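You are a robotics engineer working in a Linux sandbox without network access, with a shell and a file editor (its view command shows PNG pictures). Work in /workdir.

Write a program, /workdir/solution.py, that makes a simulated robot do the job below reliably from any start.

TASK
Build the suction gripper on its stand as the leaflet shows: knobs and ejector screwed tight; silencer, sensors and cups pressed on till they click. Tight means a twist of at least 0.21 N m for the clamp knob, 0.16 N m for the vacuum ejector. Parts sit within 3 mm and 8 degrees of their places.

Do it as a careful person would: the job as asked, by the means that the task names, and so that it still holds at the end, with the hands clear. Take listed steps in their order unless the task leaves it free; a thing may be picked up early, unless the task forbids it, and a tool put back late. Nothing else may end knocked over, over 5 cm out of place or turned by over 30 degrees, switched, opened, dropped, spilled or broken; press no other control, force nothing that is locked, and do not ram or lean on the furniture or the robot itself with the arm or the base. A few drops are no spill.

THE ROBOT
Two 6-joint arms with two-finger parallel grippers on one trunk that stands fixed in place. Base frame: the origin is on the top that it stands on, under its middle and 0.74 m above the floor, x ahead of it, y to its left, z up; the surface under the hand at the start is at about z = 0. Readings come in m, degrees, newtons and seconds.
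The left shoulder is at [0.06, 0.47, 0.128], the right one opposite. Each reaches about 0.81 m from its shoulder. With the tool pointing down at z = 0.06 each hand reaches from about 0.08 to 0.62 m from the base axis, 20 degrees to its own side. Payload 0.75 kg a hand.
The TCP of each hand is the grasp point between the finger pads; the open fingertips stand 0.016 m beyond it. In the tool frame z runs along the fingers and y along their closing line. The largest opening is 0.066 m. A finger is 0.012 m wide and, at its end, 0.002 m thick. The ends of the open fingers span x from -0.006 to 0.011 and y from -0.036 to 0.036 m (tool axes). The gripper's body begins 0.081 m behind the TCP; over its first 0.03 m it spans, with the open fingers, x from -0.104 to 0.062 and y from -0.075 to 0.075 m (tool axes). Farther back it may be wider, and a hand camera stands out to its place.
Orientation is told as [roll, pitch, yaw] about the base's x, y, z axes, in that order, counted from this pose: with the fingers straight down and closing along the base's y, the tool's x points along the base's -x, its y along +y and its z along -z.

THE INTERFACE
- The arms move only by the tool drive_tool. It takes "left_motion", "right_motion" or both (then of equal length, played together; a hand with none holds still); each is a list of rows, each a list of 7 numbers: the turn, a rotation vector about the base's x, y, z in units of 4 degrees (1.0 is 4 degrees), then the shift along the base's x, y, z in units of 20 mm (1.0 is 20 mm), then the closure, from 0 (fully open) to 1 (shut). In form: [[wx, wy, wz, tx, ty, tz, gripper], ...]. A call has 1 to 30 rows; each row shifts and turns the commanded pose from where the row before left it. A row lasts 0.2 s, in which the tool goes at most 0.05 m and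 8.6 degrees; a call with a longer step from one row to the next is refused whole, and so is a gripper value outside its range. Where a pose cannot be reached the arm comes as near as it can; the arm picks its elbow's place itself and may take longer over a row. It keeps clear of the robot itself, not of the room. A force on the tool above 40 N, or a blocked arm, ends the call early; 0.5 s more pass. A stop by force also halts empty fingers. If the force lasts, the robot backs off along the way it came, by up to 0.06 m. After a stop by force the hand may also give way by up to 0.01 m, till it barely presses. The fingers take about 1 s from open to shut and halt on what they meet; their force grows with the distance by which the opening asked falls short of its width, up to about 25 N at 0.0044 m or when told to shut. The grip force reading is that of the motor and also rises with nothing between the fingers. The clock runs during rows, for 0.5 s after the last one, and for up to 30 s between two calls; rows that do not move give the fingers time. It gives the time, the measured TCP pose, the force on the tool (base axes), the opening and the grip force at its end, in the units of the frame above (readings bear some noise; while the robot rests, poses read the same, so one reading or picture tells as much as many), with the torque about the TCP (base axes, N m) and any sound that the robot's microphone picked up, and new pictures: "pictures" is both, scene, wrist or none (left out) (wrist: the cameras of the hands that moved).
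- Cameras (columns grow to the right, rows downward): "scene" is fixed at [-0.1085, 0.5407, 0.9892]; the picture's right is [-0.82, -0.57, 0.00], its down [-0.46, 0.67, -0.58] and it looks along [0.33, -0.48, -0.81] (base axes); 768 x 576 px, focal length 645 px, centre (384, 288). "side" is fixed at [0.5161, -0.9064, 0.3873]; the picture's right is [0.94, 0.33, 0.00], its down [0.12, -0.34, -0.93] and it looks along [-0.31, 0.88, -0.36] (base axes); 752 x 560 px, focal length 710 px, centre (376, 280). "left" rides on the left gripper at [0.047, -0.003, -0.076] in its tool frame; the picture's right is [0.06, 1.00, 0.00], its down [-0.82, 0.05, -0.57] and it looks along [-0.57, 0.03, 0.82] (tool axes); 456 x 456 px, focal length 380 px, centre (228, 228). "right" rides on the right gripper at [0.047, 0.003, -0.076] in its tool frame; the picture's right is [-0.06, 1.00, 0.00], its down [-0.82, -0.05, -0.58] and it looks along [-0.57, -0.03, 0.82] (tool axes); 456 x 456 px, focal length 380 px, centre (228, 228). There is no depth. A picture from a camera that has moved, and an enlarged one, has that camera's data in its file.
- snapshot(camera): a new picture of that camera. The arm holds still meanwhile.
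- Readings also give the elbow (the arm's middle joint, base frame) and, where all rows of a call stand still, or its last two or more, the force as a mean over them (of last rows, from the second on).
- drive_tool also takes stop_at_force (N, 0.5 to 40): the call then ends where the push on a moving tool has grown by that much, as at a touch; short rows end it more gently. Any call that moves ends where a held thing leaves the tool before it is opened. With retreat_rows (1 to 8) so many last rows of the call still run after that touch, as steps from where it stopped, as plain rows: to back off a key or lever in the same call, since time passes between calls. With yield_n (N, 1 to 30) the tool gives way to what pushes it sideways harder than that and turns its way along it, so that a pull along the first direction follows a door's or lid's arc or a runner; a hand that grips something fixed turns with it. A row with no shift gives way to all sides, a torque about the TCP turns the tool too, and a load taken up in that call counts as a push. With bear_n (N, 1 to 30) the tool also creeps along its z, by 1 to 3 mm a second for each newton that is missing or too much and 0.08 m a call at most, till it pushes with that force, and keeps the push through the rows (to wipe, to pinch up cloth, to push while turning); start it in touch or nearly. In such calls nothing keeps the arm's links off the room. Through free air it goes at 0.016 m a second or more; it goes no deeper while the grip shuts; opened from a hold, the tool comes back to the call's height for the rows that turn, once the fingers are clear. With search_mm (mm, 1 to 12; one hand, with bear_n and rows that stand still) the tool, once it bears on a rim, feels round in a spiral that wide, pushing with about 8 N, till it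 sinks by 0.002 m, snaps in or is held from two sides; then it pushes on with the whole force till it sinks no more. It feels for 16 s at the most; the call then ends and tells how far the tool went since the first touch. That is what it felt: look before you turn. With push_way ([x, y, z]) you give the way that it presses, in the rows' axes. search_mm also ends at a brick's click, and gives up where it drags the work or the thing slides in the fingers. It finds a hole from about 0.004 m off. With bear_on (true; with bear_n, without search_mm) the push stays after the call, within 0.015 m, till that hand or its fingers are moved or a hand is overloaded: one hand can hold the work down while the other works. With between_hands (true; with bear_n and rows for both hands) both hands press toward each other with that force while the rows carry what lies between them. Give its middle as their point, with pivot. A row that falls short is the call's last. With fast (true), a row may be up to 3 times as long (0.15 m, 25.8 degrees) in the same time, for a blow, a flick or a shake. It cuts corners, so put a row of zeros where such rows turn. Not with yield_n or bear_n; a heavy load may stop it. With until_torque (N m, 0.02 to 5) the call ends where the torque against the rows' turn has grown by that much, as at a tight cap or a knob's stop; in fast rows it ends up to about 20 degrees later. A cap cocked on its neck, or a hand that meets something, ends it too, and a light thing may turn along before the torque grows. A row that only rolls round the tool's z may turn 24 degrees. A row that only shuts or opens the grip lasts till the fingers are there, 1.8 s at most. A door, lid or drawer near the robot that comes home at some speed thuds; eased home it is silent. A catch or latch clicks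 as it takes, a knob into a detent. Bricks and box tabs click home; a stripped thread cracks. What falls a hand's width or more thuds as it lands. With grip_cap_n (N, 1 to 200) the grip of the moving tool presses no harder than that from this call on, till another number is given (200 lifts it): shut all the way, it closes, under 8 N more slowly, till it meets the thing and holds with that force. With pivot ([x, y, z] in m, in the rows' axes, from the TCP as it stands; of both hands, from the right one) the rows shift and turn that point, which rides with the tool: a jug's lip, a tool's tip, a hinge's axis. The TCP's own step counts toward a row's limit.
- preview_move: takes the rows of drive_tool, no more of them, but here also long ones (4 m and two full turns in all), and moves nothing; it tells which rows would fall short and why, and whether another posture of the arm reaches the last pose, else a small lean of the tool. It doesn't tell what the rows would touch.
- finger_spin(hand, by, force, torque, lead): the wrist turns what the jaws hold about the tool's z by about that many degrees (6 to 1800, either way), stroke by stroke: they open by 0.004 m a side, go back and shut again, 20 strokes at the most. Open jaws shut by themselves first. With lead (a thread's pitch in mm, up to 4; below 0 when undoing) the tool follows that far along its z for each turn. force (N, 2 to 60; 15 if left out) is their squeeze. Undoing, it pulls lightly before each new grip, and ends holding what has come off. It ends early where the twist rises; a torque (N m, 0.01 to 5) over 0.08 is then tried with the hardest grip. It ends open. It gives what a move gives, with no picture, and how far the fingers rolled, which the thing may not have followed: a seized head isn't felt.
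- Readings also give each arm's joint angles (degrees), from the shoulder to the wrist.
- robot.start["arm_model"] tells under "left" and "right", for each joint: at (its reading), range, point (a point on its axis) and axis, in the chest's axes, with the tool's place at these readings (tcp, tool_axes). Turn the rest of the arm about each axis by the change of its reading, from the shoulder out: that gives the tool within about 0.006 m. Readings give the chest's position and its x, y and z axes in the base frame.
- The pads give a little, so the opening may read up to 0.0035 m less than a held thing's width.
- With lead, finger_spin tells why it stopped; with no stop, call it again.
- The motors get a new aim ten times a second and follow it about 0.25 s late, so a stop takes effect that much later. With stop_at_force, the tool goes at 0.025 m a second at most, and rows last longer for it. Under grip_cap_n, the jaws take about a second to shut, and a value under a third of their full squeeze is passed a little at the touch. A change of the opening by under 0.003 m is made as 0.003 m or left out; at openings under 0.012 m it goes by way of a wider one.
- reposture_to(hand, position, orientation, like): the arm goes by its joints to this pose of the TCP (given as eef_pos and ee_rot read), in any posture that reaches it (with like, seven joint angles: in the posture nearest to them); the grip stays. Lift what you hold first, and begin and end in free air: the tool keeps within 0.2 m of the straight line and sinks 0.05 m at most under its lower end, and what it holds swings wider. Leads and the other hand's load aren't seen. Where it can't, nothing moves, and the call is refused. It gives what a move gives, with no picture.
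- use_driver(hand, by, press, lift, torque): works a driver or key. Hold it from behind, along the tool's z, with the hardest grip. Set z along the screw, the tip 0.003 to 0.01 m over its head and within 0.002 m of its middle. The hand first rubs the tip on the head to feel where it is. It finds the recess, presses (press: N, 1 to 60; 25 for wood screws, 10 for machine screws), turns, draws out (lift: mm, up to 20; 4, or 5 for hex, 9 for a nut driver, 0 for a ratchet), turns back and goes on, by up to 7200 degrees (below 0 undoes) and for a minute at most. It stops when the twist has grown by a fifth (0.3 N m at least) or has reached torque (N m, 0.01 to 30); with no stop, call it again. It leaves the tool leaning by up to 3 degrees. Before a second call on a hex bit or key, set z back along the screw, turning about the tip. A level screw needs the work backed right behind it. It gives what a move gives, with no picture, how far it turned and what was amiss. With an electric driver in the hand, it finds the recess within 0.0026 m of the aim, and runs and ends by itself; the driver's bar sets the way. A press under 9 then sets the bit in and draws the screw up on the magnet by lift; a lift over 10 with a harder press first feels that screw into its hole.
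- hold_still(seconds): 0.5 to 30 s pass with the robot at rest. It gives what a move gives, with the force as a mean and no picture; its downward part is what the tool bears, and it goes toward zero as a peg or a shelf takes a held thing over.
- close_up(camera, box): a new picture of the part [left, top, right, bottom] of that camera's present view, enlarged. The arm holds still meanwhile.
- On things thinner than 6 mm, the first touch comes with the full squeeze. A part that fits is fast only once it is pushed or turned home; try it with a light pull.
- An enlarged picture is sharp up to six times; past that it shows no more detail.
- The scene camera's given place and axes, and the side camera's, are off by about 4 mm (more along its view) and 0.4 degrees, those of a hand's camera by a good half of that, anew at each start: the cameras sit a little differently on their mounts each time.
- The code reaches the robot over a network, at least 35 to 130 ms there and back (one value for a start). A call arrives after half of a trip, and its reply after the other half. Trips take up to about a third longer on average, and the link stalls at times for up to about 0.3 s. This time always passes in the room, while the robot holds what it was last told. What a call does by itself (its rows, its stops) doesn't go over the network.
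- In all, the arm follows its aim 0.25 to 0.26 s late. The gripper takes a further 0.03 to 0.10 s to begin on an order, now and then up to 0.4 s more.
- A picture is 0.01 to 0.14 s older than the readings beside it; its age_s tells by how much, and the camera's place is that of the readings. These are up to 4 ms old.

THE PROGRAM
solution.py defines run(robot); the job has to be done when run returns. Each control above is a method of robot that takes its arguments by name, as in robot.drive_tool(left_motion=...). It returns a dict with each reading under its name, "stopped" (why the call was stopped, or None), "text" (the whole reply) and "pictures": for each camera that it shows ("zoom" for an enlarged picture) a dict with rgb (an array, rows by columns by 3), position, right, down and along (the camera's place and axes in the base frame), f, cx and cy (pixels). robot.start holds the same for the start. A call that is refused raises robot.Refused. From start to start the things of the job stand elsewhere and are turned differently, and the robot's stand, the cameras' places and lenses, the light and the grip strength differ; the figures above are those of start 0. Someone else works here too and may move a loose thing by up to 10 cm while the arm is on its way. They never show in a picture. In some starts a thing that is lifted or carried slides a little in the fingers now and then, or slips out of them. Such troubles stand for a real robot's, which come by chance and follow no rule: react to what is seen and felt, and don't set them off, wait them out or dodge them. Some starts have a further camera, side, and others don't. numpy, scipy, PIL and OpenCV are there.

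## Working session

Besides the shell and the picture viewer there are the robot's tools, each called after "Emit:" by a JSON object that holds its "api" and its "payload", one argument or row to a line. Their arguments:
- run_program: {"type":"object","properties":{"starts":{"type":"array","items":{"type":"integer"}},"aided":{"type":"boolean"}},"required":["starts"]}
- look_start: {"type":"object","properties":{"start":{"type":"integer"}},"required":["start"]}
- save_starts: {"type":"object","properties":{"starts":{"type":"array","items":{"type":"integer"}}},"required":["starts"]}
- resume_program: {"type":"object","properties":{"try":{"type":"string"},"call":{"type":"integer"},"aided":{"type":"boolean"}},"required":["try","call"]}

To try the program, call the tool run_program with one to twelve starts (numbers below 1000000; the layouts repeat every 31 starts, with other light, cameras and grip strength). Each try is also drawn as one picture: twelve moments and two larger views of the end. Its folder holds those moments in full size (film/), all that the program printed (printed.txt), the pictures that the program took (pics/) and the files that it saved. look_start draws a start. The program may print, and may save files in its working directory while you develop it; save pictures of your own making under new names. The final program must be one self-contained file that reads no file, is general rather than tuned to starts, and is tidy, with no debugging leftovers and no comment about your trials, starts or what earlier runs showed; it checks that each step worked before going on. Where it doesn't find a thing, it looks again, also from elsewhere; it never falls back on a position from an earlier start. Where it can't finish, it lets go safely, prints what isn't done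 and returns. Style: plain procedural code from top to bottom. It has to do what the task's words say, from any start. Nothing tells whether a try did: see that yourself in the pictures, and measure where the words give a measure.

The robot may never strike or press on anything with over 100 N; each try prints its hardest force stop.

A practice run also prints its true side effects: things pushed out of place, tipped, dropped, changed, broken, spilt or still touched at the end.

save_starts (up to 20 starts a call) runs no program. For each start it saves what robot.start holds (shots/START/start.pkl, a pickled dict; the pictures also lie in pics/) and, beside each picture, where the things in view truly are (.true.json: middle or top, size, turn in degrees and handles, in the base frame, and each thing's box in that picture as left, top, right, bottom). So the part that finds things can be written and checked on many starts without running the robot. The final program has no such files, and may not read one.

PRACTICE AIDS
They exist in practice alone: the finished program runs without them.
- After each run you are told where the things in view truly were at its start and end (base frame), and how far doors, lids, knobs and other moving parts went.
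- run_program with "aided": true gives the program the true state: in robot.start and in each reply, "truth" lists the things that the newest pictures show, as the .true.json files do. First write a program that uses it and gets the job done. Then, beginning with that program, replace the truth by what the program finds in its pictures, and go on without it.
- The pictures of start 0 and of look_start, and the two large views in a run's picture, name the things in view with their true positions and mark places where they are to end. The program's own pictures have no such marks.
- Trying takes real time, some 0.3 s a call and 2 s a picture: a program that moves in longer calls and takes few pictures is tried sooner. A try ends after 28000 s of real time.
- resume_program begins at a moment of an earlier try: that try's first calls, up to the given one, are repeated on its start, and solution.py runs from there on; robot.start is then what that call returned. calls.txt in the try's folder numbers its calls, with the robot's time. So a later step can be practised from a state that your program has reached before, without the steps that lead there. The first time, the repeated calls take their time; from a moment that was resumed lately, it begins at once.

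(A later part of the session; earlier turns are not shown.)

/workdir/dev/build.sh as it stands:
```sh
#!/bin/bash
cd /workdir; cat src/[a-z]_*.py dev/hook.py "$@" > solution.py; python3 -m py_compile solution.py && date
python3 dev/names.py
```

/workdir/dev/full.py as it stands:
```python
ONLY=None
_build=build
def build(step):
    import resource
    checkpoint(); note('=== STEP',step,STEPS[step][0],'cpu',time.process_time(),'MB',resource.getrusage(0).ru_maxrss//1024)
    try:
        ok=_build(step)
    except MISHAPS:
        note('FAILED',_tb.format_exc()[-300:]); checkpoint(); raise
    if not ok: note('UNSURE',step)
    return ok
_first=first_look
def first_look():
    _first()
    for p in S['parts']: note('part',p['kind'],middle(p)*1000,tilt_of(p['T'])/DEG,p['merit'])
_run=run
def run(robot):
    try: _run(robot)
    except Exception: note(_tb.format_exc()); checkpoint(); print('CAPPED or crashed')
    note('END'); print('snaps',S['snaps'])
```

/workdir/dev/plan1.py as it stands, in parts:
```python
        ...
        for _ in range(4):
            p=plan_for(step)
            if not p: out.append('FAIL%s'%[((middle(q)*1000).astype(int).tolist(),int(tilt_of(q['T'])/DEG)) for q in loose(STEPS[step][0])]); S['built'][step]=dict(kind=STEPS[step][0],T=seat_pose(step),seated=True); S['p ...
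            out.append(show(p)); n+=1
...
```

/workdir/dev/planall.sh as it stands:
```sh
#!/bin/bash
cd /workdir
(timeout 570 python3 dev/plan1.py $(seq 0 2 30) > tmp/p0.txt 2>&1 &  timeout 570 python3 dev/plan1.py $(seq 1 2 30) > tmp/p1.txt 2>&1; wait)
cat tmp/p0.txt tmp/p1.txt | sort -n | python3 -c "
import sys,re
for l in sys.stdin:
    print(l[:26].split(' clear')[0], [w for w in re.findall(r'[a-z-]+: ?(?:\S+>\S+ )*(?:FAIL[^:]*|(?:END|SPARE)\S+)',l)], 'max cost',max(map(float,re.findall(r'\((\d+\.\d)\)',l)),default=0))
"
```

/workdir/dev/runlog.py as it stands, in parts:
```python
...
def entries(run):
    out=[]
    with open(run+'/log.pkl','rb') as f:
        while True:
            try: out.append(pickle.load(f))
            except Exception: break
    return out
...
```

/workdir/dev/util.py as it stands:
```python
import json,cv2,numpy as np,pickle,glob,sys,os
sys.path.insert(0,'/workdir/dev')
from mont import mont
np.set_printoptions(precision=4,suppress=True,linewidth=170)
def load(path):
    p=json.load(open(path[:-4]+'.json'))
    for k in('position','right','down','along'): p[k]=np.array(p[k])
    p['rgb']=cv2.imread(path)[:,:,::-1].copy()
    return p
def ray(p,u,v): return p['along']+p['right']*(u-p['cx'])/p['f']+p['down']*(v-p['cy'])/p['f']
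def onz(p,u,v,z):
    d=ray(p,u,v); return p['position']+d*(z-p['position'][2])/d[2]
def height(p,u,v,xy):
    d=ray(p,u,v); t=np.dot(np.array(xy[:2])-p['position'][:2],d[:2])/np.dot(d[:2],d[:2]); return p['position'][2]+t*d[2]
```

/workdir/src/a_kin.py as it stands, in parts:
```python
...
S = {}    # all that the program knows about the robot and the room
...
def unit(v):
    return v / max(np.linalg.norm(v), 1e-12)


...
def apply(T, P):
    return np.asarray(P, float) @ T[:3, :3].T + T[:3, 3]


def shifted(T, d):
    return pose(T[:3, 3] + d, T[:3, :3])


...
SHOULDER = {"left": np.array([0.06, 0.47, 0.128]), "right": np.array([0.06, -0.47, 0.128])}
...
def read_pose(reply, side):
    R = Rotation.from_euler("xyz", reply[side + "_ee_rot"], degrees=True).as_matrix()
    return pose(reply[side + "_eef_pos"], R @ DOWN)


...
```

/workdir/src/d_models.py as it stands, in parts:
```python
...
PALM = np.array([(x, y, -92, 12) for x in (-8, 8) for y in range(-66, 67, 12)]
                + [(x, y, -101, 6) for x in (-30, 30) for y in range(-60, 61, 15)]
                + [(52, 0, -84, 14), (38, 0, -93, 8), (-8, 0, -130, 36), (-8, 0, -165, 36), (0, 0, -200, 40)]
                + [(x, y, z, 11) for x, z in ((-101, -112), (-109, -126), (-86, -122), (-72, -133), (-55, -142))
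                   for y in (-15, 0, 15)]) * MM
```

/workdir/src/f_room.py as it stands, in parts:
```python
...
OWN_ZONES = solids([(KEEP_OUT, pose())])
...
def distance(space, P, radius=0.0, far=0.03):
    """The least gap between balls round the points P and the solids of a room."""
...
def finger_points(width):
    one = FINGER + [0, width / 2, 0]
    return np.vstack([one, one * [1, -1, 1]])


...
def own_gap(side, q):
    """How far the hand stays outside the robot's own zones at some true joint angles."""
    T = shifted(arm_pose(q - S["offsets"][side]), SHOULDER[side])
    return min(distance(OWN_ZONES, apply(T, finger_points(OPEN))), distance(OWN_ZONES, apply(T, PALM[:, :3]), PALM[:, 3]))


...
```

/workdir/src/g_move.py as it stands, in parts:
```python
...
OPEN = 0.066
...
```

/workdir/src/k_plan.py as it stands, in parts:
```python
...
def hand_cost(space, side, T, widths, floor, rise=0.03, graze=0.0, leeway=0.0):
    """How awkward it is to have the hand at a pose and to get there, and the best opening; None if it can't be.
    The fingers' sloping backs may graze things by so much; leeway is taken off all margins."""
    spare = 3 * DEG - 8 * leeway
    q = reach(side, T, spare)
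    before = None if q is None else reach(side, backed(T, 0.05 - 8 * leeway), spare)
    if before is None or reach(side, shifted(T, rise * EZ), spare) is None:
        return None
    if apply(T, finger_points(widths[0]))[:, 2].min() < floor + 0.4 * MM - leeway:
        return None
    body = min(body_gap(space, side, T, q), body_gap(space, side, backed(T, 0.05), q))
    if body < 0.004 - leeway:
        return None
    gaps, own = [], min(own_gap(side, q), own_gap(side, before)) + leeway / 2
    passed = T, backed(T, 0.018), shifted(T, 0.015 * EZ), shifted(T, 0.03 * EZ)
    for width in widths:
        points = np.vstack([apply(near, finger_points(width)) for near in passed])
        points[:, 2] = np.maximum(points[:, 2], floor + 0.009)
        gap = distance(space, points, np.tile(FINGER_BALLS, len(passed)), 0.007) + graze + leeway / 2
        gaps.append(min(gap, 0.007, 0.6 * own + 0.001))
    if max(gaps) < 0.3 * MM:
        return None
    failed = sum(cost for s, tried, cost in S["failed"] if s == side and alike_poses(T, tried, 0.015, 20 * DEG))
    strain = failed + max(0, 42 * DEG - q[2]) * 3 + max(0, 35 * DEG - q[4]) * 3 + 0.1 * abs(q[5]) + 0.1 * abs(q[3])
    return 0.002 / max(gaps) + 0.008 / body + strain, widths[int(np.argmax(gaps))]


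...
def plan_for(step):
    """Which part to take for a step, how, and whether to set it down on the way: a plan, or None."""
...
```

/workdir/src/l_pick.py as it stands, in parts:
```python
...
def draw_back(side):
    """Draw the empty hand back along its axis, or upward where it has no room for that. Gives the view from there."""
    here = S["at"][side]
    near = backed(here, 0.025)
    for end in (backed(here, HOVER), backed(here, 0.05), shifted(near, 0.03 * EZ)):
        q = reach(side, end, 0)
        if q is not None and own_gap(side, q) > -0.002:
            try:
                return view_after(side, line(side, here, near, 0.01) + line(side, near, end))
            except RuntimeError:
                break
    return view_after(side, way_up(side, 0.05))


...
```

```bash
cd /workdir/dev; cat > og3.py <<'E'
from runlog import *
import sys,re
def gap(T,w): return min(distance(OWN_ZONES, apply(T, finger_points(w))), distance(OWN_ZONES, apply(T, PALM[:, :3]), PALM[:, 3]))*1000
rows=[]
for r in sorted(sum([glob.glob('/workdir/runs/%s_*'%a) for a in sys.argv[1:]],[])):
    if not os.path.exists(r+'/log.pkl'): continue
    prev=None
    for e in entries(r):
        if e[0]!='call' or 'left_eef_pos' not in e[4]: continue
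        if e[2]=='drive_tool' and prev:
            side='left' if 'left_motion' in e[3] else 'right'
            T=read_pose(e[4],side); w=e[4][side+'_grip_width']; M=np.array(e[3][side+'_motion'])
            if np.hypot(*(T[:2,3]-SHOULDER[side][:2]))<.22 and np.linalg.norm(M[:,3:6].sum(0))>.05:
                P=read_pose(prev,side); C=shifted(T,P[:3,3]+M[:,3:6].sum(0)*.02-T[:3,3])
                rad=unit((T[:3,3]-SHOULDER[side])*[1,1,0]); oor='out of reach' in e[4]['text']
                if gap(C,OPEN)<-2 or oor: rows.append((gap(T,w),r[-11:],e[1],oor,gap(T,OPEN),w*1000,(T-C)[:3,3]@rad*1000,(T-C)[2,3]*1000,abs(T[:3,1]@rad),T[:3,2]@rad,T[2,3]*1000))
        prev=e[4]
for x in sorted(rows): print('gapW %5.1f %s %4d %s gapOPEN %5.1f w %2.0f short rad %4.1f z %4.1f y.rad %.2f z.rad %.2f z %.0f'%(x[0],x[1],x[2],'OOR' if x[3] else '   ',*x[4:]))
E
python3 og3.py 020 021 022 023 024 2>&1 | cut -c1-200 | awk 'NR%2==1 || /OOR/' | head -70; grep -h -m1 "out of reach" ../runs/024_start151/calls.txt | cut -c1-400
```

```text
gapW  -8.4 23_start105  656     gapOPEN  -5.5 w 17 short rad -3.0 z -2.1 y.rad 0.06 z.rad -0.37 z 24
gapW  -7.7 23_start105  654     gapOPEN  -5.1 w 32 short rad -0.1 z  0.6 y.rad 0.06 z.rad -0.37 z 28
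gapW  -3.3 24_start151  137 OOR gapOPEN -12.5 w 41 short rad  2.5 z 34.6 y.rad 0.99 z.rad -0.05 z 73
gapW  -3.3 24_start151  133 OOR gapOPEN -12.4 w 41 short rad  1.7 z 40.0 y.rad 0.99 z.rad -0.05 z 79
gapW  -3.2 24_start151  141 OOR gapOPEN -12.3 w 41 short rad  1.8 z 40.3 y.rad 0.99 z.rad -0.05 z 79
gapW  -3.0 24_start151  125 OOR gapOPEN -12.2 w 41 short rad  2.0 z 39.5 y.rad 0.99 z.rad -0.05 z 78
gapW  -2.9 24_start151  121 OOR gapOPEN -12.6 w 41 short rad  2.3 z 35.3 y.rad 0.99 z.rad -0.05 z 74
gapW  -2.4 24_start151  129 OOR gapOPEN -11.6 w 41 short rad  1.9 z 36.9 y.rad 0.99 z.rad -0.05 z 76
gapW  -2.4 23_start110  739     gapOPEN -12.1 w 27 short rad -1.1 z -2.1 y.rad 0.78 z.rad 0.03 z 37
gapW  -2.3 24_start127  128 OOR gapOPEN  -9.1 w 41 short rad  2.1 z  9.9 y.rad 0.87 z.rad -0.04 z 48
gapW  -1.9 23_start110  957     gapOPEN  -1.4 w 49 short rad  1.1 z  2.7 y.rad 0.12 z.rad 0.00 z 46
gapW  -1.3 23_start110  959 OOR gapOPEN  -1.3 w 49 short rad  0.7 z 11.8 y.rad 0.12 z.rad -0.00 z 41
gapW  -1.3 24_start127  132 OOR gapOPEN  -8.7 w 41 short rad  1.8 z 21.9 y.rad 0.89 z.rad -0.04 z 60
gapW  -1.2 23_start106   63     gapOPEN -10.8 w 45 short rad  0.3 z  1.7 y.rad 0.99 z.rad 0.00 z 41
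gapW  -0.9 23_start110  102 OOR gapOPEN  -7.0 w 45 short rad  7.2 z 14.7 y.rad 0.78 z.rad -0.30 z 32
gapW  -0.8 23_start110  109 OOR gapOPEN  -6.9 w 45 short rad  1.2 z  2.3 y.rad 0.78 z.rad -0.30 z 35
gapW  -0.8 020_start48  150     gapOPEN  -8.8 w 45 short rad  0.8 z -0.1 y.rad 0.81 z.rad -0.40 z 17
gapW  -0.7 23_start110  114 OOR gapOPEN  -5.8 w 45 short rad  5.1 z  9.8 y.rad 0.77 z.rad -0.30 z 49
gapW  -0.4 23_start106   66     gapOPEN -10.8 w 45 short rad -0.4 z  0.1 y.rad 0.99 z.rad 0.02 z 21
gapW   0.0 23_start110  103     gapOPEN  -6.0 w 45 short rad -1.5 z -1.0 y.rad 0.78 z.rad -0.30 z 33
gapW   0.1 021_start75   50 OOR gapOPEN  -7.5 w 45 short rad  3.2 z 18.0 y.rad 0.99 z.rad 0.01 z 54
gapW   0.2 020_start55   82 OOR gapOPEN  -6.6 w 45 short rad  2.3 z  6.6 y.rad 0.83 z.rad 0.00 z 46
gapW   0.2 021_start75   48 OOR gapOPEN  -7.7 w 45 short rad  0.6 z 14.2 y.rad 0.99 z.rad 0.00 z 53
gapW   0.3 020_start48  149     gapOPEN  -7.6 w 45 short rad  0.2 z  0.4 y.rad 0.80 z.rad -0.41 z 20
gapW   0.6 24_start149  152     gapOPEN  -9.8 w 44 short rad -1.9 z -1.2 y.rad 0.94 z.rad -0.01 z 22
gapW   0.8 23_start106   65     gapOPEN  -9.6 w 45 short rad  1.1 z  0.8 y.rad 0.99 z.rad 0.02 z 25
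gapW   0.9 24_start149  150     gapOPEN  -9.4 w 44 short rad -0.9 z -2.0 y.rad 0.94 z.rad -0.01 z 21
gapW   2.0 24_start149  149     gapOPEN  -8.5 w 44 short rad  0.0 z  1.2 y.rad 0.94 z.rad -0.01 z 28
gapW   2.1 23_start110  100     gapOPEN  -3.9 w 45 short rad  5.4 z  1.1 y.rad 0.78 z.rad -0.30 z 34
gapW   2.3 24_start149  147     gapOPEN  -6.5 w 44 short rad  1.6 z  2.3 y.rad 0.94 z.rad -0.01 z 44
gapW   2.8 020_start34  118     gapOPEN  -7.0 w 41 short rad  0.8 z -0.1 y.rad 0.86 z.rad -0.17 z 24
gapW   3.2 021_start75   52 OOR gapOPEN  -4.5 w 45 short rad  5.2 z 28.4 y.rad 0.97 z.rad -0.04 z 64
gapW   3.4 020_start34  111     gapOPEN   3.4 w 66 short rad  0.9 z 17.4 y.rad 0.88 z.rad -0.04 z 89
gapW   3.6 021_start75   60 OOR gapOPEN  -4.1 w 45 short rad  1.5 z 30.4 y.rad 0.98 z.rad -0.04 z 67
gapW   3.9 020_start48  141 OOR gapOPEN  -1.9 w 45 short rad  4.4 z  9.5 y.rad 0.76 z.rad -0.31 z 45
gapW   4.3 021_start75   57 OOR gapOPEN  -5.2 w 45 short rad  3.3 z 18.0 y.rad 1.00 z.rad 0.02 z 55
gapW   4.5 020_start48  134 OOR gapOPEN  -1.3 w 45 short rad  4.1 z  7.8 y.rad 0.76 z.rad -0.32 z 44
gapW   4.8 020_start48  138 OOR gapOPEN  -0.5 w 45 short rad  7.3 z 20.4 y.rad 0.76 z.rad -0.32 z 61
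gapW   4.8 021_start75   55 OOR gapOPEN  -4.3 w 45 short rad  0.8 z 16.2 y.rad 1.00 z.rad 0.01 z 54
gapW   5.0 020_start34  117     gapOPEN  -4.0 w 41 short rad  0.3 z -0.9 y.rad 0.85 z.rad -0.18 z 37
gapW   5.2 020_start48  152     gapOPEN  -8.4 w 30 short rad -4.8 z -7.2 y.rad 0.80 z.rad -0.40 z 44
gapW   5.5 020_start34  112 OOR gapOPEN  -2.4 w 41 short rad  1.1 z 32.7 y.rad 0.87 z.rad -0.05 z 71
gapW   5.7 020_start48  144 OOR gapOPEN  -0.6 w 45 short rad  6.7 z 21.9 y.rad 0.75 z.rad -0.32 z 64
gapW   6.0 020_start34  114 OOR gapOPEN  -0.8 w 41 short rad  5.1 z 41.0 y.rad 0.89 z.rad -0.03 z 76
gapW   6.4 020_start55   89     gapOPEN  -1.5 w 45 short rad  0.9 z -1.3 y.rad 0.82 z.rad -0.13 z 18
gapW   6.5 020_start55 1125     gapOPEN  -7.3 w 33 short rad -2.0 z -0.7 y.rad 0.91 z.rad -0.29 z 26
gapW   6.7 23_start106   68     gapOPEN  -7.8 w 30 short rad -3.3 z -4.1 y.rad 0.99 z.rad 0.03 z 50
gapW   7.2 23_start106   67     gapOPEN -10.8 w 30 short rad -3.0 z -3.3 y.rad 0.99 z.rad 0.02 z 21
gapW   7.7 23_start105  423     gapOPEN -13.3 w 24 short rad -0.3 z -0.2 y.rad 0.99 z.rad -0.01 z 26
gapW   7.9 020_start43  399 OOR gapOPEN -10.1 w 24 short rad -0.3 z  5.5 y.rad 0.99 z.rad -0.11 z 28
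gapW   8.2 020_start48  157 OOR gapOPEN   1.2 w 45 short rad 10.5 z 15.6 y.rad 0.72 z.rad -0.48 z 48
gapW   8.2 24_start149  154     gapOPEN  -9.2 w 29 short rad  2.2 z  1.6 y.rad 0.94 z.rad -0.01 z 23
gapW   8.4 23_start105  421     gapOPEN  -9.3 w 24 short rad  2.4 z  3.0 y.rad 0.99 z.rad -0.02 z 44
gapW   9.0 23_start105  424     gapOPEN -12.0 w 24 short rad  1.0 z  0.3 y.rad 0.99 z.rad -0.01 z 22
gapW  10.8 24_start149  155     gapOPEN  -3.7 w 29 short rad -1.6 z -1.3 y.rad 0.94 z.rad 0.00 z 55
gapW  12.5 020_start43  388 OOR gapOPEN  -4.8 w 24 short rad  0.8 z 24.5 y.rad 0.99 z.rad -0.02 z 65
gapW  12.7 020_start43  396     gapOPEN  -6.2 w 24 short rad -0.0 z  0.3 y.rad 0.98 z.rad -0.13 z 41
gapW  13.8 020_start43  391 OOR gapOPEN  -3.6 w 24 short rad  4.4 z 30.7 y.rad 0.99 z.rad -0.01 z 68
gapW  18.9 020_start55 1128     gapOPEN  -4.2 w 11 short rad  1.8 z -2.1 y.rad 0.91 z.rad -0.28 z 57
```

```bash
cd /workdir; python3 - <<'E'
def sub(f,a,b,n=1):
    s=open(f).read()
    assert s.count(a)==n,(f,a,s.count(a))
    open(f,'w').write(s.replace(a,b))
sub('src/k_plan.py','own_gap(side, before)) + leeway / 2','own_gap(side, before)) + 2.5 * leeway')
sub('src/k_plan.py','0.6 * own + 0.001','0.6 * own + 0.002')
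sub('src/l_pick.py','own_gap(side, q) > -0.002','own_gap(side, q) > -0.004')
sub('dev/plan1.py','''            p=plan_for(step)
''','''            for S['leeway'] in (0,.0015,.003):
                p=plan_for(step)
                if p: break
                out.append('LEEWAY')
''')
E
sed -i 's/(?:FAIL\[^:\]\*|/(?:FAIL[^:]*|LEEWAY[^:]*|/' dev/planall.sh; python3 dev/plan1.py 12 7 | cut -c1-900; bash dev/build.sh dev/full.py
```

```text
12 [319 -38] 22 moves 26s clear-sen:r-90/4>19,-14,t90(9.0) clear-cup:r+0/9>13,-9,t0(4.8) spi: l+0/8(1.4) cro: l+0/6(1.4) cro: l+0/6>15,2,t0(5.8) r+0/6(1.5) kno: l+0/7(1.1) kno: l+0/7>15,2,t0(5.3) r+0/7(1.2) eje: r+45/8>47,-21,t0(6.7) r+0/11(1.2) sil: r+52/5(3.1) sen: r+45/4(2.9) sen: r+52/4(3.0) spr: r+20/9(1.9) spr: r+0/9(1.3) spr: r+20/9(1.9) spr: LEEWAY r+20/5(3.6) cup: l+0/9(1.2) cup: r+15/9(1.7) cup: r+0/9(1.1) cup: r+0/9(1.1)
7 [319  58] 22 moves 31s clear-sen:ENDr-90/5>47,-19,t90(11.7) clear-cup:r-140/4>12,-11,t90(11.0) spi: l+0/8(1.3) cro: l+0/6(1.5) cro: l-30/4(3.3) kno: l+0/7(1.1) kno: l+0/7>15,2,t0(5.4) r+0/7(1.1) eje: l+45/8>19,8,t0(6.8) l+0/11(1.1) sil: LEEWAY LEEWAY ENDr-90/6>14,0,t90(15.2) l+52/5(3.0) sen: r+45/4(2.9) sen: r+60/4(3.3) spr: l+0/9(1.1) spr: l+20/9(1.9) spr: r+0/9(1.1) spr: r+0/9(1.2) cup: r+45/9(4.8) cup: r+30/9(3.2) cup: r+30/9(4.4) cup: r+45/9(4.8)
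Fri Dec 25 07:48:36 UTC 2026
```

Emit:
{"api": "run_program", "payload": {
  "starts": [158,161,164,173,174,176,178,181,182,183,184,185]
}}

```text
start 158: the program ran to its end; ended at 1561 s after 956 calls; force stops 0; side effects: none; picture: runs/026_start158/film.png
truly, at the start (base frame, m): tool spine middle [0.099, 0.212, 0.023], turned -16.0 degrees; cross arm middle [0.178, 0.358, 0.025], turned 166.0 degrees; stem spring middle [0.346, 0.098, 0.025], turned -11.0 degrees; stem spring middle [0.317, -0.006, 0.025], turned 144.0 degrees; cross arm middle [0.371, 0.289, 0.025], turned -176.0 degrees; stem spring middle [0.433, -0.366, 0.013], turned -85.0 degrees; stem spring middle [0.216, -0.168, 0.013], turned 66.0 degrees; clamp knob middle [0.456, 0.169, 0.01], turned 64.0 degrees; pan sensor middle [0.159, -0.029, 0.008], turned -56.0 degrees; suction cup middle [0.192, -0.238, 0.012], turned 46.0 degrees; suction cup middle [0.383, -0.425, 0.012], turned 62.0 degrees; clamp knob middle [0.484, 0.258, 0.01], turned 6.0 degrees; pan sensor middle [0.439, -0.219, 0.008], turned -119.0 degrees; suction cup middle [0.162, -0.165, 0.012], turned -154.0 degrees; suction cup middle [0.224, -0.355, 0.012], turned 175.0 degrees; vacuum ejector middle [0.472, 0.108, 0.014], turned -37.0 degrees
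truly, at the end (base frame, m): tool spine middle [0.32, 0.06, 0.059], turned -89.0 degrees; cross arm middle [0.319, 0.145, 0.081], turned -89.0 degrees; stem spring middle [0.376, 0.146, 0.085], turned -107.0 degrees; stem spring middle [0.261, 0.144, 0.085], turned 121.0 degrees; cross arm middle [0.321, -0.025, 0.081], turned -88.0 degrees; stem spring middle [0.378, -0.023, 0.085], turned 63.0 degrees; stem spring middle [0.263, -0.027, 0.085], turned 100.0 degrees; clamp knob middle [0.321, -0.025, 0.078], turned 37.0 degrees; pan sensor middle [0.321, 0.016, 0.072], turned -70.0 degrees; suction cup middle [0.379, -0.023, 0.111], turned 137.0 degrees; suction cup middle [0.263, -0.027, 0.111], turned 26.0 degrees; clamp knob middle [0.319, 0.145, 0.078], turned -2.0 degrees; pan sensor middle [0.319, 0.104, 0.072], turned -135.0 degrees; suction cup middle [0.377, 0.146, 0.111], turned 71.0 degrees; suction cup middle [0.261, 0.144, 0.111], turned 10.0 degrees; vacuum ejector middle [0.32, 0.06, 0.075], turned 21.0 degrees
The gripper is built.
snaps 7

start 161: the program ran to its end; ended at 1326 s after 873 calls; force stops 0; side effects: none; picture: runs/026_start161/film.png
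truly, at the start (base frame, m): tool spine middle [0.07, 0.211, 0.023], turned -49.0 degrees; cross arm middle [0.233, 0.307, 0.025], turned -128.0 degrees; stem spring middle [0.397, -0.18, 0.013], turned 111.0 degrees; stem spring middle [0.308, -0.256, 0.027], turned 54.0 degrees; cross arm middle [0.377, 0.326, 0.025], turned 16.0 degrees; stem spring middle [0.299, -0.477, 0.013], turned -34.0 degrees; stem spring middle [0.409, -0.357, 0.013], turned 81.0 degrees; clamp knob middle [0.489, 0.417, 0.01], turned 114.0 degrees; pan sensor middle [0.463, -0.129, 0.008], turned 77.0 degrees; suction cup middle [0.261, 0.059, 0.024], turned 118.0 degrees; suction cup middle [0.11, -0.236, 0.012], turned -96.0 degrees; clamp knob middle [0.517, 0.329, 0.01], turned -154.0 degrees; pan sensor middle [0.363, -0.06, 0.008], turned -105.0 degrees; suction cup middle [0.431, -0.307, 0.012], turned 78.0 degrees; suction cup middle [0.369, -0.106, 0.012], turned 165.0 degrees; vacuum ejector middle [0.242, -0.031, 0.026], turned -104.0 degrees
truly, at the end (base frame, m): tool spine middle [0.27, 0.01, 0.059], turned -90.0 degrees; cross arm middle [0.27, 0.095, 0.081], turned -89.0 degrees; stem spring middle [0.212, -0.075, 0.085], turned 138.0 degrees; stem spring middle [0.213, 0.094, 0.085], turned -41.0 degrees; cross arm middle [0.27, -0.075, 0.081], turned -89.0 degrees; stem spring middle [0.328, 0.096, 0.085], turned -169.0 degrees; stem spring middle [0.328, -0.074, 0.085], turned 131.0 degrees; clamp knob middle [0.27, 0.095, 0.078], turned 39.0 degrees; pan sensor middle [0.27, -0.034, 0.072], turned -99.0 degrees; suction cup middle [0.328, 0.096, 0.111], turned 132.0 degrees; suction cup middle [0.212, 0.094, 0.111], turned 131.0 degrees; clamp knob middle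 [0.27, -0.075, 0.078], turned 104.0 degrees; pan sensor middle [0.27, 0.054, 0.072], turned -100.0 degrees; suction cup middle [0.328, -0.074, 0.111], turned 115.0 degrees; suction cup middle [0.212, -0.075, 0.111], turned -136.0 degrees; vacuum ejector middle [0.27, 0.01, 0.075], turned 37.0 degrees
The gripper is built.
snaps 7

start 164: the program ran to its end; ended at 2302 s after 861 calls; force stops 0; side effects: none; picture: runs/026_start164/film.png
truly, at the start (base frame, m): tool spine middle [0.123, 0.304, 0.023], turned 47.0 degrees; cross arm middle [0.365, 0.131, 0.025], turned -128.0 degrees; stem spring middle [0.288, 0.049, 0.025], turned -81.0 degrees; stem spring middle [0.5, -0.358, 0.013], turned 155.0 degrees; cross arm middle [0.515, 0.247, 0.025], turned 66.0 degrees; stem spring middle [0.177, -0.401, 0.013], turned -23.0 degrees; stem spring middle [0.398, -0.209, 0.013], turned -28.0 degrees; clamp knob middle [0.138, 0.025, 0.01], turned -169.0 degrees; pan sensor middle [0.251, -0.207, 0.008], turned 102.0 degrees; suction cup middle [0.333, -0.236, 0.026], turned -111.0 degrees; suction cup middle [0.176, -0.065, 0.012], turned 17.0 degrees; clamp knob middle [0.307, 0.269, 0.01], turned -24.0 degrees; pan sensor middle [0.118, -0.325, 0.008], turned -98.0 degrees; suction cup middle [0.302, -0.504, 0.012], turned -12.0 degrees; suction cup middle [0.3, -0.329, 0.026], turned -112.0 degrees; vacuum ejector middle [0.468, -0.301, 0.014], turned 106.0 degrees
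truly, at the end (base frame, m): tool spine middle [0.32, -0.04, 0.059], turned -91.0 degrees; cross arm middle [0.321, 0.045, 0.081], turned -91.0 degrees; stem spring middle [0.128, -0.155, 0.013], turned 176.0 degrees; stem spring middle [0.5, -0.358, 0.013], turned 155.0 degrees; cross arm middle [0.319, -0.125, 0.081], turned -92.0 degrees; stem spring middle [0.177, -0.401, 0.013], turned -23.0 degrees; stem spring middle [0.398, -0.209, 0.013], turned -28.0 degrees; clamp knob middle [0.319, -0.125, 0.078], turned 147.0 degrees; pan sensor middle [0.187, -0.156, 0.008], turned 30.0 degrees; suction cup middle [0.333, -0.236, 0.026], turned -111.0 degrees; suction cup middle [0.176, -0.065, 0.012], turned 17.0 degrees; clamp knob middle [0.321, 0.045, 0.078], turned -86.0 degrees; pan sensor middle [0.118, -0.325, 0.008], turned -98.0 degrees; suction cup middle [0.302, -0.504, 0.012], turned -12.0 degrees; suction cup middle [0.3, -0.329, 0.026], turned -112.0 degrees; vacuum ejector middle [0.32, -0.04, 0.075], turned 127.0 degrees
CAPPED or crashed
snaps 0

start 173: the program ran to its end; ended at 1259 s after 850 calls; force stops 0; side effects: none; picture: runs/026_start173/film.png
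truly, at the start (base frame, m): tool spine middle [0.113, 0.245, 0.023], turned -112.0 degrees; cross arm middle [0.424, 0.424, 0.025], turned 29.0 degrees; stem spring middle [0.314, -0.277, 0.027], turned -10.0 degrees; stem spring middle [0.256, -0.102, 0.025], turned -114.0 degrees; cross arm middle [0.388, 0.271, 0.025], turned -44.0 degrees; stem spring middle [0.165, -0.126, 0.013], turned 67.0 degrees; stem spring middle [0.16, -0.345, 0.013], turned 135.0 degrees; clamp knob middle [0.206, 0.185, 0.01], turned -89.0 degrees; pan sensor middle [0.132, -0.284, 0.008], turned -59.0 degrees; suction cup middle [0.505, -0.381, 0.012], turned -22.0 degrees; suction cup middle [0.356, -0.364, 0.026], turned -34.0 degrees; clamp knob middle [0.283, 0.149, 0.01], turned -109.0 degrees; pan sensor middle [0.392, -0.511, 0.008], turned 78.0 degrees; suction cup middle [0.487, -0.266, 0.012], turned 110.0 degrees; suction cup middle [0.441, -0.325, 0.012], turned 95.0 degrees; vacuum ejector middle [0.43, -0.111, 0.014], turned 85.0 degrees
truly, at the end (base frame, m): tool spine middle [0.32, -0.04, 0.059], turned 90.0 degrees; cross arm middle [0.319, 0.045, 0.081], turned 91.0 degrees; stem spring middle [0.262, 0.044, 0.085], turned 146.0 degrees; stem spring middle [0.377, 0.045, 0.085], turned -132.0 degrees; cross arm middle [0.321, -0.125, 0.081], turned 91.0 degrees; stem spring middle [0.378, -0.124, 0.085], turned 75.0 degrees; stem spring middle [0.263, -0.126, 0.085], turned 133.0 degrees; clamp knob middle [0.321, -0.125, 0.078], turned -135.0 degrees; pan sensor middle [0.32, 0.004, 0.072], turned -163.0 degrees; suction cup middle [0.377, 0.046, 0.111], turned -167.0 degrees; suction cup middle [0.379, -0.124, 0.111], turned 0.0 degrees; clamp knob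 middle [0.32, 0.045, 0.078], turned -136.0 degrees; pan sensor middle [0.32, -0.084, 0.072], turned 165.0 degrees; suction cup middle [0.263, -0.126, 0.111], turned 112.0 degrees; suction cup middle [0.261, 0.044, 0.111], turned -102.0 degrees; vacuum ejector middle [0.32, -0.04, 0.075], turned 137.0 degrees
The gripper is built.
snaps 7

start 174: the program ran to its end; ended at 1304 s after 848 calls; force stops 0; side effects: none; picture: runs/026_start174/film.png
truly, at the start (base frame, m): tool spine middle [0.383, 0.323, 0.023], turned -33.0 degrees; cross arm middle [0.113, 0.294, 0.025], turned 7.0 degrees; stem spring middle [0.491, -0.382, 0.013], turned 177.0 degrees; stem spring middle [0.337, -0.49, 0.013], turned -48.0 degrees; cross arm middle [0.37, 0.191, 0.025], turned -111.0 degrees; stem spring middle [0.306, -0.436, 0.027], turned -93.0 degrees; stem spring middle [0.39, -0.007, 0.025], turned 81.0 degrees; clamp knob middle [0.245, 0.131, 0.01], turned 77.0 degrees; pan sensor middle [0.211, -0.335, 0.008], turned -80.0 degrees; suction cup middle [0.376, -0.35, 0.026], turned -42.0 degrees; suction cup middle [0.256, -0.177, 0.014], turned -5.0 degrees; clamp knob middle [0.181, 0.193, 0.01], turned -69.0 degrees; pan sensor middle [0.466, -0.151, 0.008], turned -148.0 degrees; suction cup middle [0.29, -0.078, 0.024], turned -46.0 degrees; suction cup middle [0.328, -0.199, 0.012], turned -125.0 degrees; vacuum ejector middle [0.449, -0.333, 0.014], turned 163.0 degrees
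truly, at the end (base frame, m): tool spine middle [0.32, -0.04, 0.059], turned -90.0 degrees; cross arm middle [0.319, 0.045, 0.081], turned 91.0 degrees; stem spring middle [0.377, 0.046, 0.085], turned 80.0 degrees; stem spring middle [0.378, -0.124, 0.085], turned -7.0 degrees; cross arm middle [0.32, -0.125, 0.081], turned 90.0 degrees; stem spring middle [0.262, 0.044, 0.085], turned 57.0 degrees; stem spring middle [0.263, -0.125, 0.085], turned 58.0 degrees; clamp knob middle [0.32, -0.125, 0.078], turned -30.0 degrees; pan sensor middle [0.32, 0.004, 0.072], turned -166.0 degrees; suction cup middle [0.261, 0.044, 0.111], turned 107.0 degrees; suction cup middle [0.262, -0.125, 0.111], turned -39.0 degrees; clamp knob middle [0.319, 0.045, 0.078], turned -147.0 degrees; pan sensor middle [0.32, -0.084, 0.072], turned 147.0 degrees; suction cup middle [0.377, 0.046, 0.111], turned -22.0 degrees; suction cup middle [0.378, -0.124, 0.111], turned -155.0 degrees; vacuum ejector middle [0.32, -0.04, 0.075], turned 101.0 degrees
The gripper is built.
snaps 7

start 176: the program ran to its end; ended at 2149 s after 1412 calls; force stops 0; side effects: st cup1 is still touched; picture: runs/026_start176/film.png
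truly, at the start (base frame, m): tool spine middle [0.206, 0.344, 0.023], turned 5.0 degrees; cross arm middle [0.419, 0.185, 0.025], turned 180.0 degrees; stem spring middle [0.452, -0.44, 0.013], turned 23.0 degrees; stem spring middle [0.505, -0.373, 0.013], turned -169.0 degrees; cross arm middle [0.555, 0.276, 0.025], turned 174.0 degrees; stem spring middle [0.169, -0.099, 0.013], turned -157.0 degrees; stem spring middle [0.381, -0.364, 0.027], turned -61.0 degrees; clamp knob middle [0.334, 0.151, 0.01], turned 176.0 degrees; pan sensor middle [0.066, -0.278, 0.008], turned 113.0 degrees; suction cup middle [0.044, -0.238, 0.012], turned -94.0 degrees; suction cup middle [0.145, -0.016, 0.013], turned 19.0 degrees; clamp knob middle [0.23, 0.187, 0.01], turned 92.0 degrees; pan sensor middle [0.336, -0.201, 0.008], turned 165.0 degrees; suction cup middle [0.323, -0.152, 0.024], turned 100.0 degrees; suction cup middle [0.369, -0.258, 0.026], turned 167.0 degrees; vacuum ejector middle [0.181, -0.015, 0.014], turned -35.0 degrees
truly, at the end (base frame, m): tool spine middle [0.32, -0.04, 0.059], turned 89.0 degrees; cross arm middle [0.321, 0.045, 0.081], turned -92.0 degrees; stem spring middle [0.377, -0.125, 0.085], turned 59.0 degrees; stem spring middle [0.262, -0.125, 0.085], turned -121.0 degrees; cross arm middle [0.32, -0.125, 0.081], turned -90.0 degrees; stem spring middle [0.379, 0.043, 0.085], turned 1.0 degrees; stem spring middle [0.263, 0.046, 0.085], turned -103.0 degrees; clamp knob middle [0.319, -0.125, 0.078], turned 43.0 degrees; pan sensor middle [0.319, -0.084, 0.072], turned -180.0 degrees; suction cup middle [0.355, 0.046, 0.083], turned 83.0 degrees; suction cup middle [0.256, 0.048, 0.128], turned 107.0 degrees; clamp knob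 middle [0.321, 0.045, 0.078], turned 102.0 degrees; pan sensor middle [0.32, 0.004, 0.072], turned 176.0 degrees; suction cup middle [0.363, 0.048, 0.107], turned 119.0 degrees; suction cup middle [0.213, 0.087, 0.013], turned -76.0 degrees; vacuum ejector middle [0.32, -0.04, 0.075], turned 155.0 degrees
Trouble: the cup could not be built in
CAPPED or crashed
snaps 3

start 178: the program ran to its end; ended at 1440 s after 915 calls; force stops 0; side effects: none; picture: runs/026_start178/film.png
truly, at the start (base frame, m): tool spine middle [0.583, 0.243, 0.023], turned -8.0 degrees; cross arm middle [0.464, 0.414, 0.025], turned -13.0 degrees; stem spring middle [0.286, -0.103, 0.025], turned -144.0 degrees; stem spring middle [0.36, 0.054, 0.025], turned 150.0 degrees; cross arm middle [0.415, 0.152, 0.025], turned 89.0 degrees; stem spring middle [0.498, -0.362, 0.013], turned -43.0 degrees; stem spring middle [0.474, -0.251, 0.013], turned -178.0 degrees; clamp knob middle [0.11, -0.021, 0.01], turned -153.0 degrees; pan sensor middle [0.211, -0.325, 0.008], turned 159.0 degrees; suction cup middle [0.22, 0.036, 0.012], turned 72.0 degrees; suction cup middle [0.406, -0.476, 0.012], turned -139.0 degrees; clamp knob middle [0.405, 0.274, 0.01], turned 51.0 degrees; pan sensor middle [0.125, -0.154, 0.008], turned -146.0 degrees; suction cup middle [0.338, -0.277, 0.026], turned -169.0 degrees; suction cup middle [0.214, -0.467, 0.013], turned -22.0 degrees; vacuum ejector middle [0.44, -0.076, 0.014], turned -156.0 degrees
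truly, at the end (base frame, m): tool spine middle [0.32, -0.04, 0.059], turned -90.0 degrees; cross arm middle [0.32, -0.125, 0.081], turned 90.0 degrees; stem spring middle [0.377, 0.046, 0.085], turned -142.0 degrees; stem spring middle [0.262, 0.045, 0.085], turned 53.0 degrees; cross arm middle [0.32, 0.045, 0.081], turned 90.0 degrees; stem spring middle [0.378, -0.125, 0.085], turned -19.0 degrees; stem spring middle [0.263, -0.125, 0.085], turned 174.0 degrees; clamp knob middle [0.32, -0.125, 0.078], turned 156.0 degrees; pan sensor middle [0.32, -0.084, 0.072], turned -163.0 degrees; suction cup middle [0.378, 0.046, 0.111], turned 26.0 degrees; suction cup middle [0.378, -0.125, 0.111], turned -19.0 degrees; clamp knob middle [0.319, 0.045, 0.078], turned -17.0 degrees; pan sensor middle [0.32, 0.004, 0.072], turned 174.0 degrees; suction cup middle [0.262, 0.045, 0.111], turned 116.0 degrees; suction cup middle [0.262, -0.125, 0.111], turned 117.0 degrees; vacuum ejector middle [0.32, -0.04, 0.075], turned 19.0 degrees
The gripper is built.
snaps 7

start 181: the program ran to its end; ended at 1286 s after 833 calls; force stops 0; side effects: none; picture: runs/026_start181/film.png
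truly, at the start (base frame, m): tool spine middle [0.2, 0.386, 0.023], turned -90.0 degrees; cross arm middle [0.319, 0.287, 0.025], turned 60.0 degrees; stem spring middle [0.214, 0.167, 0.025], turned -139.0 degrees; stem spring middle [0.406, -0.286, 0.013], turned 137.0 degrees; cross arm middle [0.041, 0.213, 0.025], turned 44.0 degrees; stem spring middle [0.272, -0.107, 0.013], turned -70.0 degrees; stem spring middle [0.076, -0.095, 0.013], turned 71.0 degrees; clamp knob middle [0.327, 0.404, 0.01], turned -80.0 degrees; pan sensor middle [0.176, -0.078, 0.008], turned 163.0 degrees; suction cup middle [0.084, -0.16, 0.012], turned -21.0 degrees; suction cup middle [0.346, -0.281, 0.012], turned -3.0 degrees; clamp knob middle [0.267, 0.417, 0.01], turned 34.0 degrees; pan sensor middle [0.346, -0.326, 0.008], turned 53.0 degrees; suction cup middle [0.231, -0.257, 0.026], turned 74.0 degrees; suction cup middle [0.346, -0.397, 0.012], turned 73.0 degrees; vacuum ejector middle [0.21, 0.113, 0.026], turned -109.0 degrees
truly, at the end (base frame, m): tool spine middle [0.22, 0.06, 0.059], turned -90.0 degrees; cross arm middle [0.219, 0.145, 0.081], turned 90.0 degrees; stem spring middle [0.277, 0.144, 0.085], turned -167.0 degrees; stem spring middle [0.162, 0.145, 0.085], turned 34.0 degrees; cross arm middle [0.219, -0.025, 0.081], turned 90.0 degrees; stem spring middle [0.277, -0.025, 0.085], turned -101.0 degrees; stem spring middle [0.162, -0.025, 0.085], turned -176.0 degrees; clamp knob middle [0.22, 0.145, 0.078], turned -139.0 degrees; pan sensor middle [0.22, 0.104, 0.072], turned -108.0 degrees; suction cup middle [0.277, 0.144, 0.111], turned -159.0 degrees; suction cup middle [0.161, -0.025, 0.111], turned 56.0 degrees; clamp knob middle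 [0.22, -0.025, 0.078], turned -38.0 degrees; pan sensor middle [0.22, 0.016, 0.072], turned 32.0 degrees; suction cup middle [0.277, -0.025, 0.111], turned 74.0 degrees; suction cup middle [0.161, 0.145, 0.111], turned -13.0 degrees; vacuum ejector middle [0.22, 0.06, 0.075], turned -112.0 degrees
The gripper is built.
snaps 7

start 182: the program ran to its end; ended at 1299 s after 848 calls; force stops 0; side effects: none; picture: runs/026_start182/film.png
truly, at the start (base frame, m): tool spine middle [0.32, 0.304, 0.023], turned 168.0 degrees; cross arm middle [0.105, 0.231, 0.025], turned 112.0 degrees; stem spring middle [0.272, -0.237, 0.027], turned -81.0 degrees; stem spring middle [0.156, -0.329, 0.013], turned -143.0 degrees; cross arm middle [0.07, 0.32, 0.025], turned -90.0 degrees; stem spring middle [0.393, -0.361, 0.013], turned 45.0 degrees; stem spring middle [0.455, -0.145, 0.013], turned -130.0 degrees; clamp knob middle [0.371, 0.221, 0.01], turned -175.0 degrees; pan sensor middle [0.42, 0.081, 0.008], turned -96.0 degrees; suction cup middle [0.305, -0.188, 0.026], turned -164.0 degrees; suction cup middle [0.436, -0.3, 0.012], turned -29.0 degrees; clamp knob middle [0.22, 0.47, 0.01], turned 34.0 degrees; pan sensor middle [0.109, -0.306, 0.008], turned -89.0 degrees; suction cup middle [0.256, -0.369, 0.012], turned -77.0 degrees; suction cup middle [0.229, -0.057, 0.02], turned 161.0 degrees; vacuum ejector middle [0.429, 0.18, 0.014], turned 72.0 degrees
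truly, at the end (base frame, m): tool spine middle [0.27, 0.11, 0.059], turned 90.0 degrees; cross arm middle [0.269, 0.195, 0.081], turned -90.0 degrees; stem spring middle [0.212, 0.024, 0.085], turned -49.0 degrees; stem spring middle [0.212, 0.195, 0.085], turned 24.0 degrees; cross arm middle [0.27, 0.025, 0.081], turned -89.0 degrees; stem spring middle [0.328, 0.026, 0.085], turned -161.0 degrees; stem spring middle [0.327, 0.195, 0.085], turned 158.0 degrees; clamp knob middle [0.269, 0.195, 0.078], turned -62.0 degrees; pan sensor middle [0.27, 0.154, 0.072], turned -164.0 degrees; suction cup middle [0.327, 0.195, 0.111], turned 51.0 degrees; suction cup middle [0.211, 0.195, 0.111], turned 152.0 degrees; clamp knob middle [0.27, 0.025, 0.078], turned -17.0 degrees; pan sensor middle [0.27, 0.066, 0.072], turned 174.0 degrees; suction cup middle [0.328, 0.026, 0.111], turned 56.0 degrees; suction cup middle [0.212, 0.025, 0.111], turned 18.0 degrees; vacuum ejector middle [0.27, 0.11, 0.075], turned 63.0 degrees
The gripper is built.
snaps 7

start 183: the program ran to its end; ended at 1442 s after 900 calls; force stops 0; side effects: none; picture: runs/026_start183/film.png
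truly, at the start (base frame, m): tool spine middle [0.117, 0.204, 0.023], turned -77.0 degrees; cross arm middle [0.441, 0.187, 0.025], turned 54.0 degrees; stem spring middle [0.341, -0.4, 0.013], turned -120.0 degrees; stem spring middle [0.23, -0.031, 0.013], turned 0.0 degrees; cross arm middle [0.364, 0.287, 0.025], turned 102.0 degrees; stem spring middle [0.222, -0.337, 0.013], turned -14.0 degrees; stem spring middle [0.166, -0.298, 0.013], turned -179.0 degrees; clamp knob middle [0.307, 0.206, 0.01], turned -4.0 degrees; pan sensor middle [0.572, -0.235, 0.008], turned -175.0 degrees; suction cup middle [0.32, 0.114, 0.024], turned -141.0 degrees; suction cup middle [0.446, -0.321, 0.012], turned 72.0 degrees; clamp knob middle [0.384, 0.382, 0.01], turned 140.0 degrees; pan sensor middle [0.491, -0.13, 0.008], turned 108.0 degrees; suction cup middle [0.204, -0.401, 0.012], turned -142.0 degrees; suction cup middle [0.413, -0.406, 0.012], turned 69.0 degrees; vacuum ejector middle [0.49, -0.062, 0.014], turned -74.0 degrees
truly, at the end (base frame, m): tool spine middle [0.32, 0.06, 0.059], turned -90.0 degrees; cross arm middle [0.319, 0.145, 0.081], turned 91.0 degrees; stem spring middle [0.262, 0.144, 0.085], turned 87.0 degrees; stem spring middle [0.263, -0.026, 0.085], turned 108.0 degrees; cross arm middle [0.32, -0.025, 0.081], turned 91.0 degrees; stem spring middle [0.378, -0.024, 0.085], turned 51.0 degrees; stem spring middle [0.377, 0.146, 0.085], turned -73.0 degrees; clamp knob middle [0.32, -0.025, 0.078], turned -17.0 degrees; pan sensor middle [0.32, 0.016, 0.072], turned -143.0 degrees; suction cup middle [0.377, 0.145, 0.111], turned -113.0 degrees; suction cup middle [0.378, -0.024, 0.111], turned -123.0 degrees; clamp knob middle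 [0.319, 0.145, 0.078], turned 104.0 degrees; pan sensor middle [0.32, 0.104, 0.072], turned -134.0 degrees; suction cup middle [0.261, 0.144, 0.111], turned 65.0 degrees; suction cup middle [0.262, -0.026, 0.111], turned 114.0 degrees; vacuum ejector middle [0.32, 0.06, 0.075], turned 18.0 degrees
The gripper is built.
snaps 7

start 184: the program ran to its end; ended at 1466 s after 872 calls; force stops 0; side effects: none; picture: runs/026_start184/film.png
truly, at the start (base frame, m): tool spine middle [0.231, 0.396, 0.023], turned 25.0 degrees; cross arm middle [0.31, 0.188, 0.025], turned -54.0 degrees; stem spring middle [0.476, -0.159, 0.013], turned -19.0 degrees; stem spring middle [0.329, -0.099, 0.025], turned 115.0 degrees; cross arm middle [0.44, 0.352, 0.025], turned 58.0 degrees; stem spring middle [0.381, -0.265, 0.027], turned 180.0 degrees; stem spring middle [0.379, -0.498, 0.013], turned 27.0 degrees; clamp knob middle [0.448, 0.122, 0.01], turned 146.0 degrees; pan sensor middle [0.171, -0.096, 0.008], turned -48.0 degrees; suction cup middle [0.475, -0.347, 0.012], turned 122.0 degrees; suction cup middle [0.194, -0.375, 0.012], turned -180.0 degrees; clamp knob middle [0.093, -0.003, 0.01], turned -95.0 degrees; pan sensor middle [0.214, -0.453, 0.008], turned 85.0 degrees; suction cup middle [0.313, -0.342, 0.026], turned 37.0 degrees; suction cup middle [0.203, -0.292, 0.012], turned -116.0 degrees; vacuum ejector middle [0.38, 0.071, 0.026], turned 39.0 degrees
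truly, at the end (base frame, m): tool spine middle [0.32, -0.04, 0.059], turned 90.0 degrees; cross arm middle [0.32, -0.125, 0.081], turned 90.0 degrees; stem spring middle [0.263, -0.125, 0.085], turned -16.0 degrees; stem spring middle [0.378, 0.044, 0.085], turned 95.0 degrees; cross arm middle [0.32, 0.045, 0.081], turned 90.0 degrees; stem spring middle [0.263, 0.045, 0.085], turned -69.0 degrees; stem spring middle [0.378, -0.125, 0.085], turned 74.0 degrees; clamp knob middle [0.32, 0.045, 0.078], turned 163.0 degrees; pan sensor middle [0.32, 0.004, 0.072], turned -147.0 degrees; suction cup middle [0.378, -0.125, 0.111], turned 166.0 degrees; suction cup middle [0.378, 0.045, 0.111], turned 56.0 degrees; clamp knob middle [0.32, -0.125, 0.078], turned -15.0 degrees; pan sensor middle [0.32, -0.084, 0.072], turned -173.0 degrees; suction cup middle [0.262, -0.126, 0.111], turned 97.0 degrees; suction cup middle [0.262, 0.044, 0.111], turned 153.0 degrees; vacuum ejector middle [0.32, -0.04, 0.075], turned -9.0 degrees
The gripper is built.
snaps 7

start 185: the program ran to its end; ended at 1371 s after 859 calls; force stops 0; side effects: none; picture: runs/026_start185/film.png
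truly, at the start (base frame, m): tool spine middle [0.233, 0.253, 0.023], turned 170.0 degrees; cross arm middle [0.405, 0.162, 0.025], turned 32.0 degrees; stem spring middle [0.255, -0.172, 0.027], turned 131.0 degrees; stem spring middle [0.348, -0.369, 0.013], turned -111.0 degrees; cross arm middle [0.437, 0.329, 0.025], turned -179.0 degrees; stem spring middle [0.32, -0.042, 0.025], turned 133.0 degrees; stem spring middle [0.264, -0.078, 0.013], turned 147.0 degrees; clamp knob middle [0.372, 0.459, 0.01], turned -80.0 degrees; pan sensor middle [0.101, -0.204, 0.008], turned 56.0 degrees; suction cup middle [0.431, -0.124, 0.012], turned 26.0 degrees; suction cup middle [0.235, 0.14, 0.024], turned 130.0 degrees; clamp knob middle [0.258, 0.379, 0.01], turned -118.0 degrees; pan sensor middle [0.375, -0.052, 0.008], turned 136.0 degrees; suction cup middle [0.306, -0.286, 0.026], turned 142.0 degrees; suction cup middle [0.262, -0.226, 0.026], turned -80.0 degrees; vacuum ejector middle [0.182, -0.409, 0.014], turned 24.0 degrees
truly, at the end (base frame, m): tool spine middle [0.27, 0.06, 0.059], turned 91.0 degrees; cross arm middle [0.269, 0.145, 0.081], turned 91.0 degrees; stem spring middle [0.212, 0.143, 0.085], turned -12.0 degrees; stem spring middle [0.329, -0.024, 0.085], turned 45.0 degrees; cross arm middle [0.272, -0.025, 0.081], turned -89.0 degrees; stem spring middle [0.327, 0.146, 0.085], turned -80.0 degrees; stem spring middle [0.214, -0.026, 0.085], turned -46.0 degrees; clamp knob middle [0.271, -0.025, 0.078], turned -137.0 degrees; pan sensor middle [0.269, 0.104, 0.072], turned -87.0 degrees; suction cup middle [0.214, -0.026, 0.111], turned 64.0 degrees; suction cup middle [0.327, 0.146, 0.111], turned 100.0 degrees; clamp knob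 middle [0.269, 0.145, 0.078], turned 158.0 degrees; pan sensor middle [0.271, 0.016, 0.072], turned -173.0 degrees; suction cup middle [0.33, -0.024, 0.111], turned -174.0 degrees; suction cup middle [0.211, 0.143, 0.111], turned 163.0 degrees; vacuum ejector middle [0.27, 0.06, 0.075], turned -82.0 degrees
The gripper is built.
snaps 7
```

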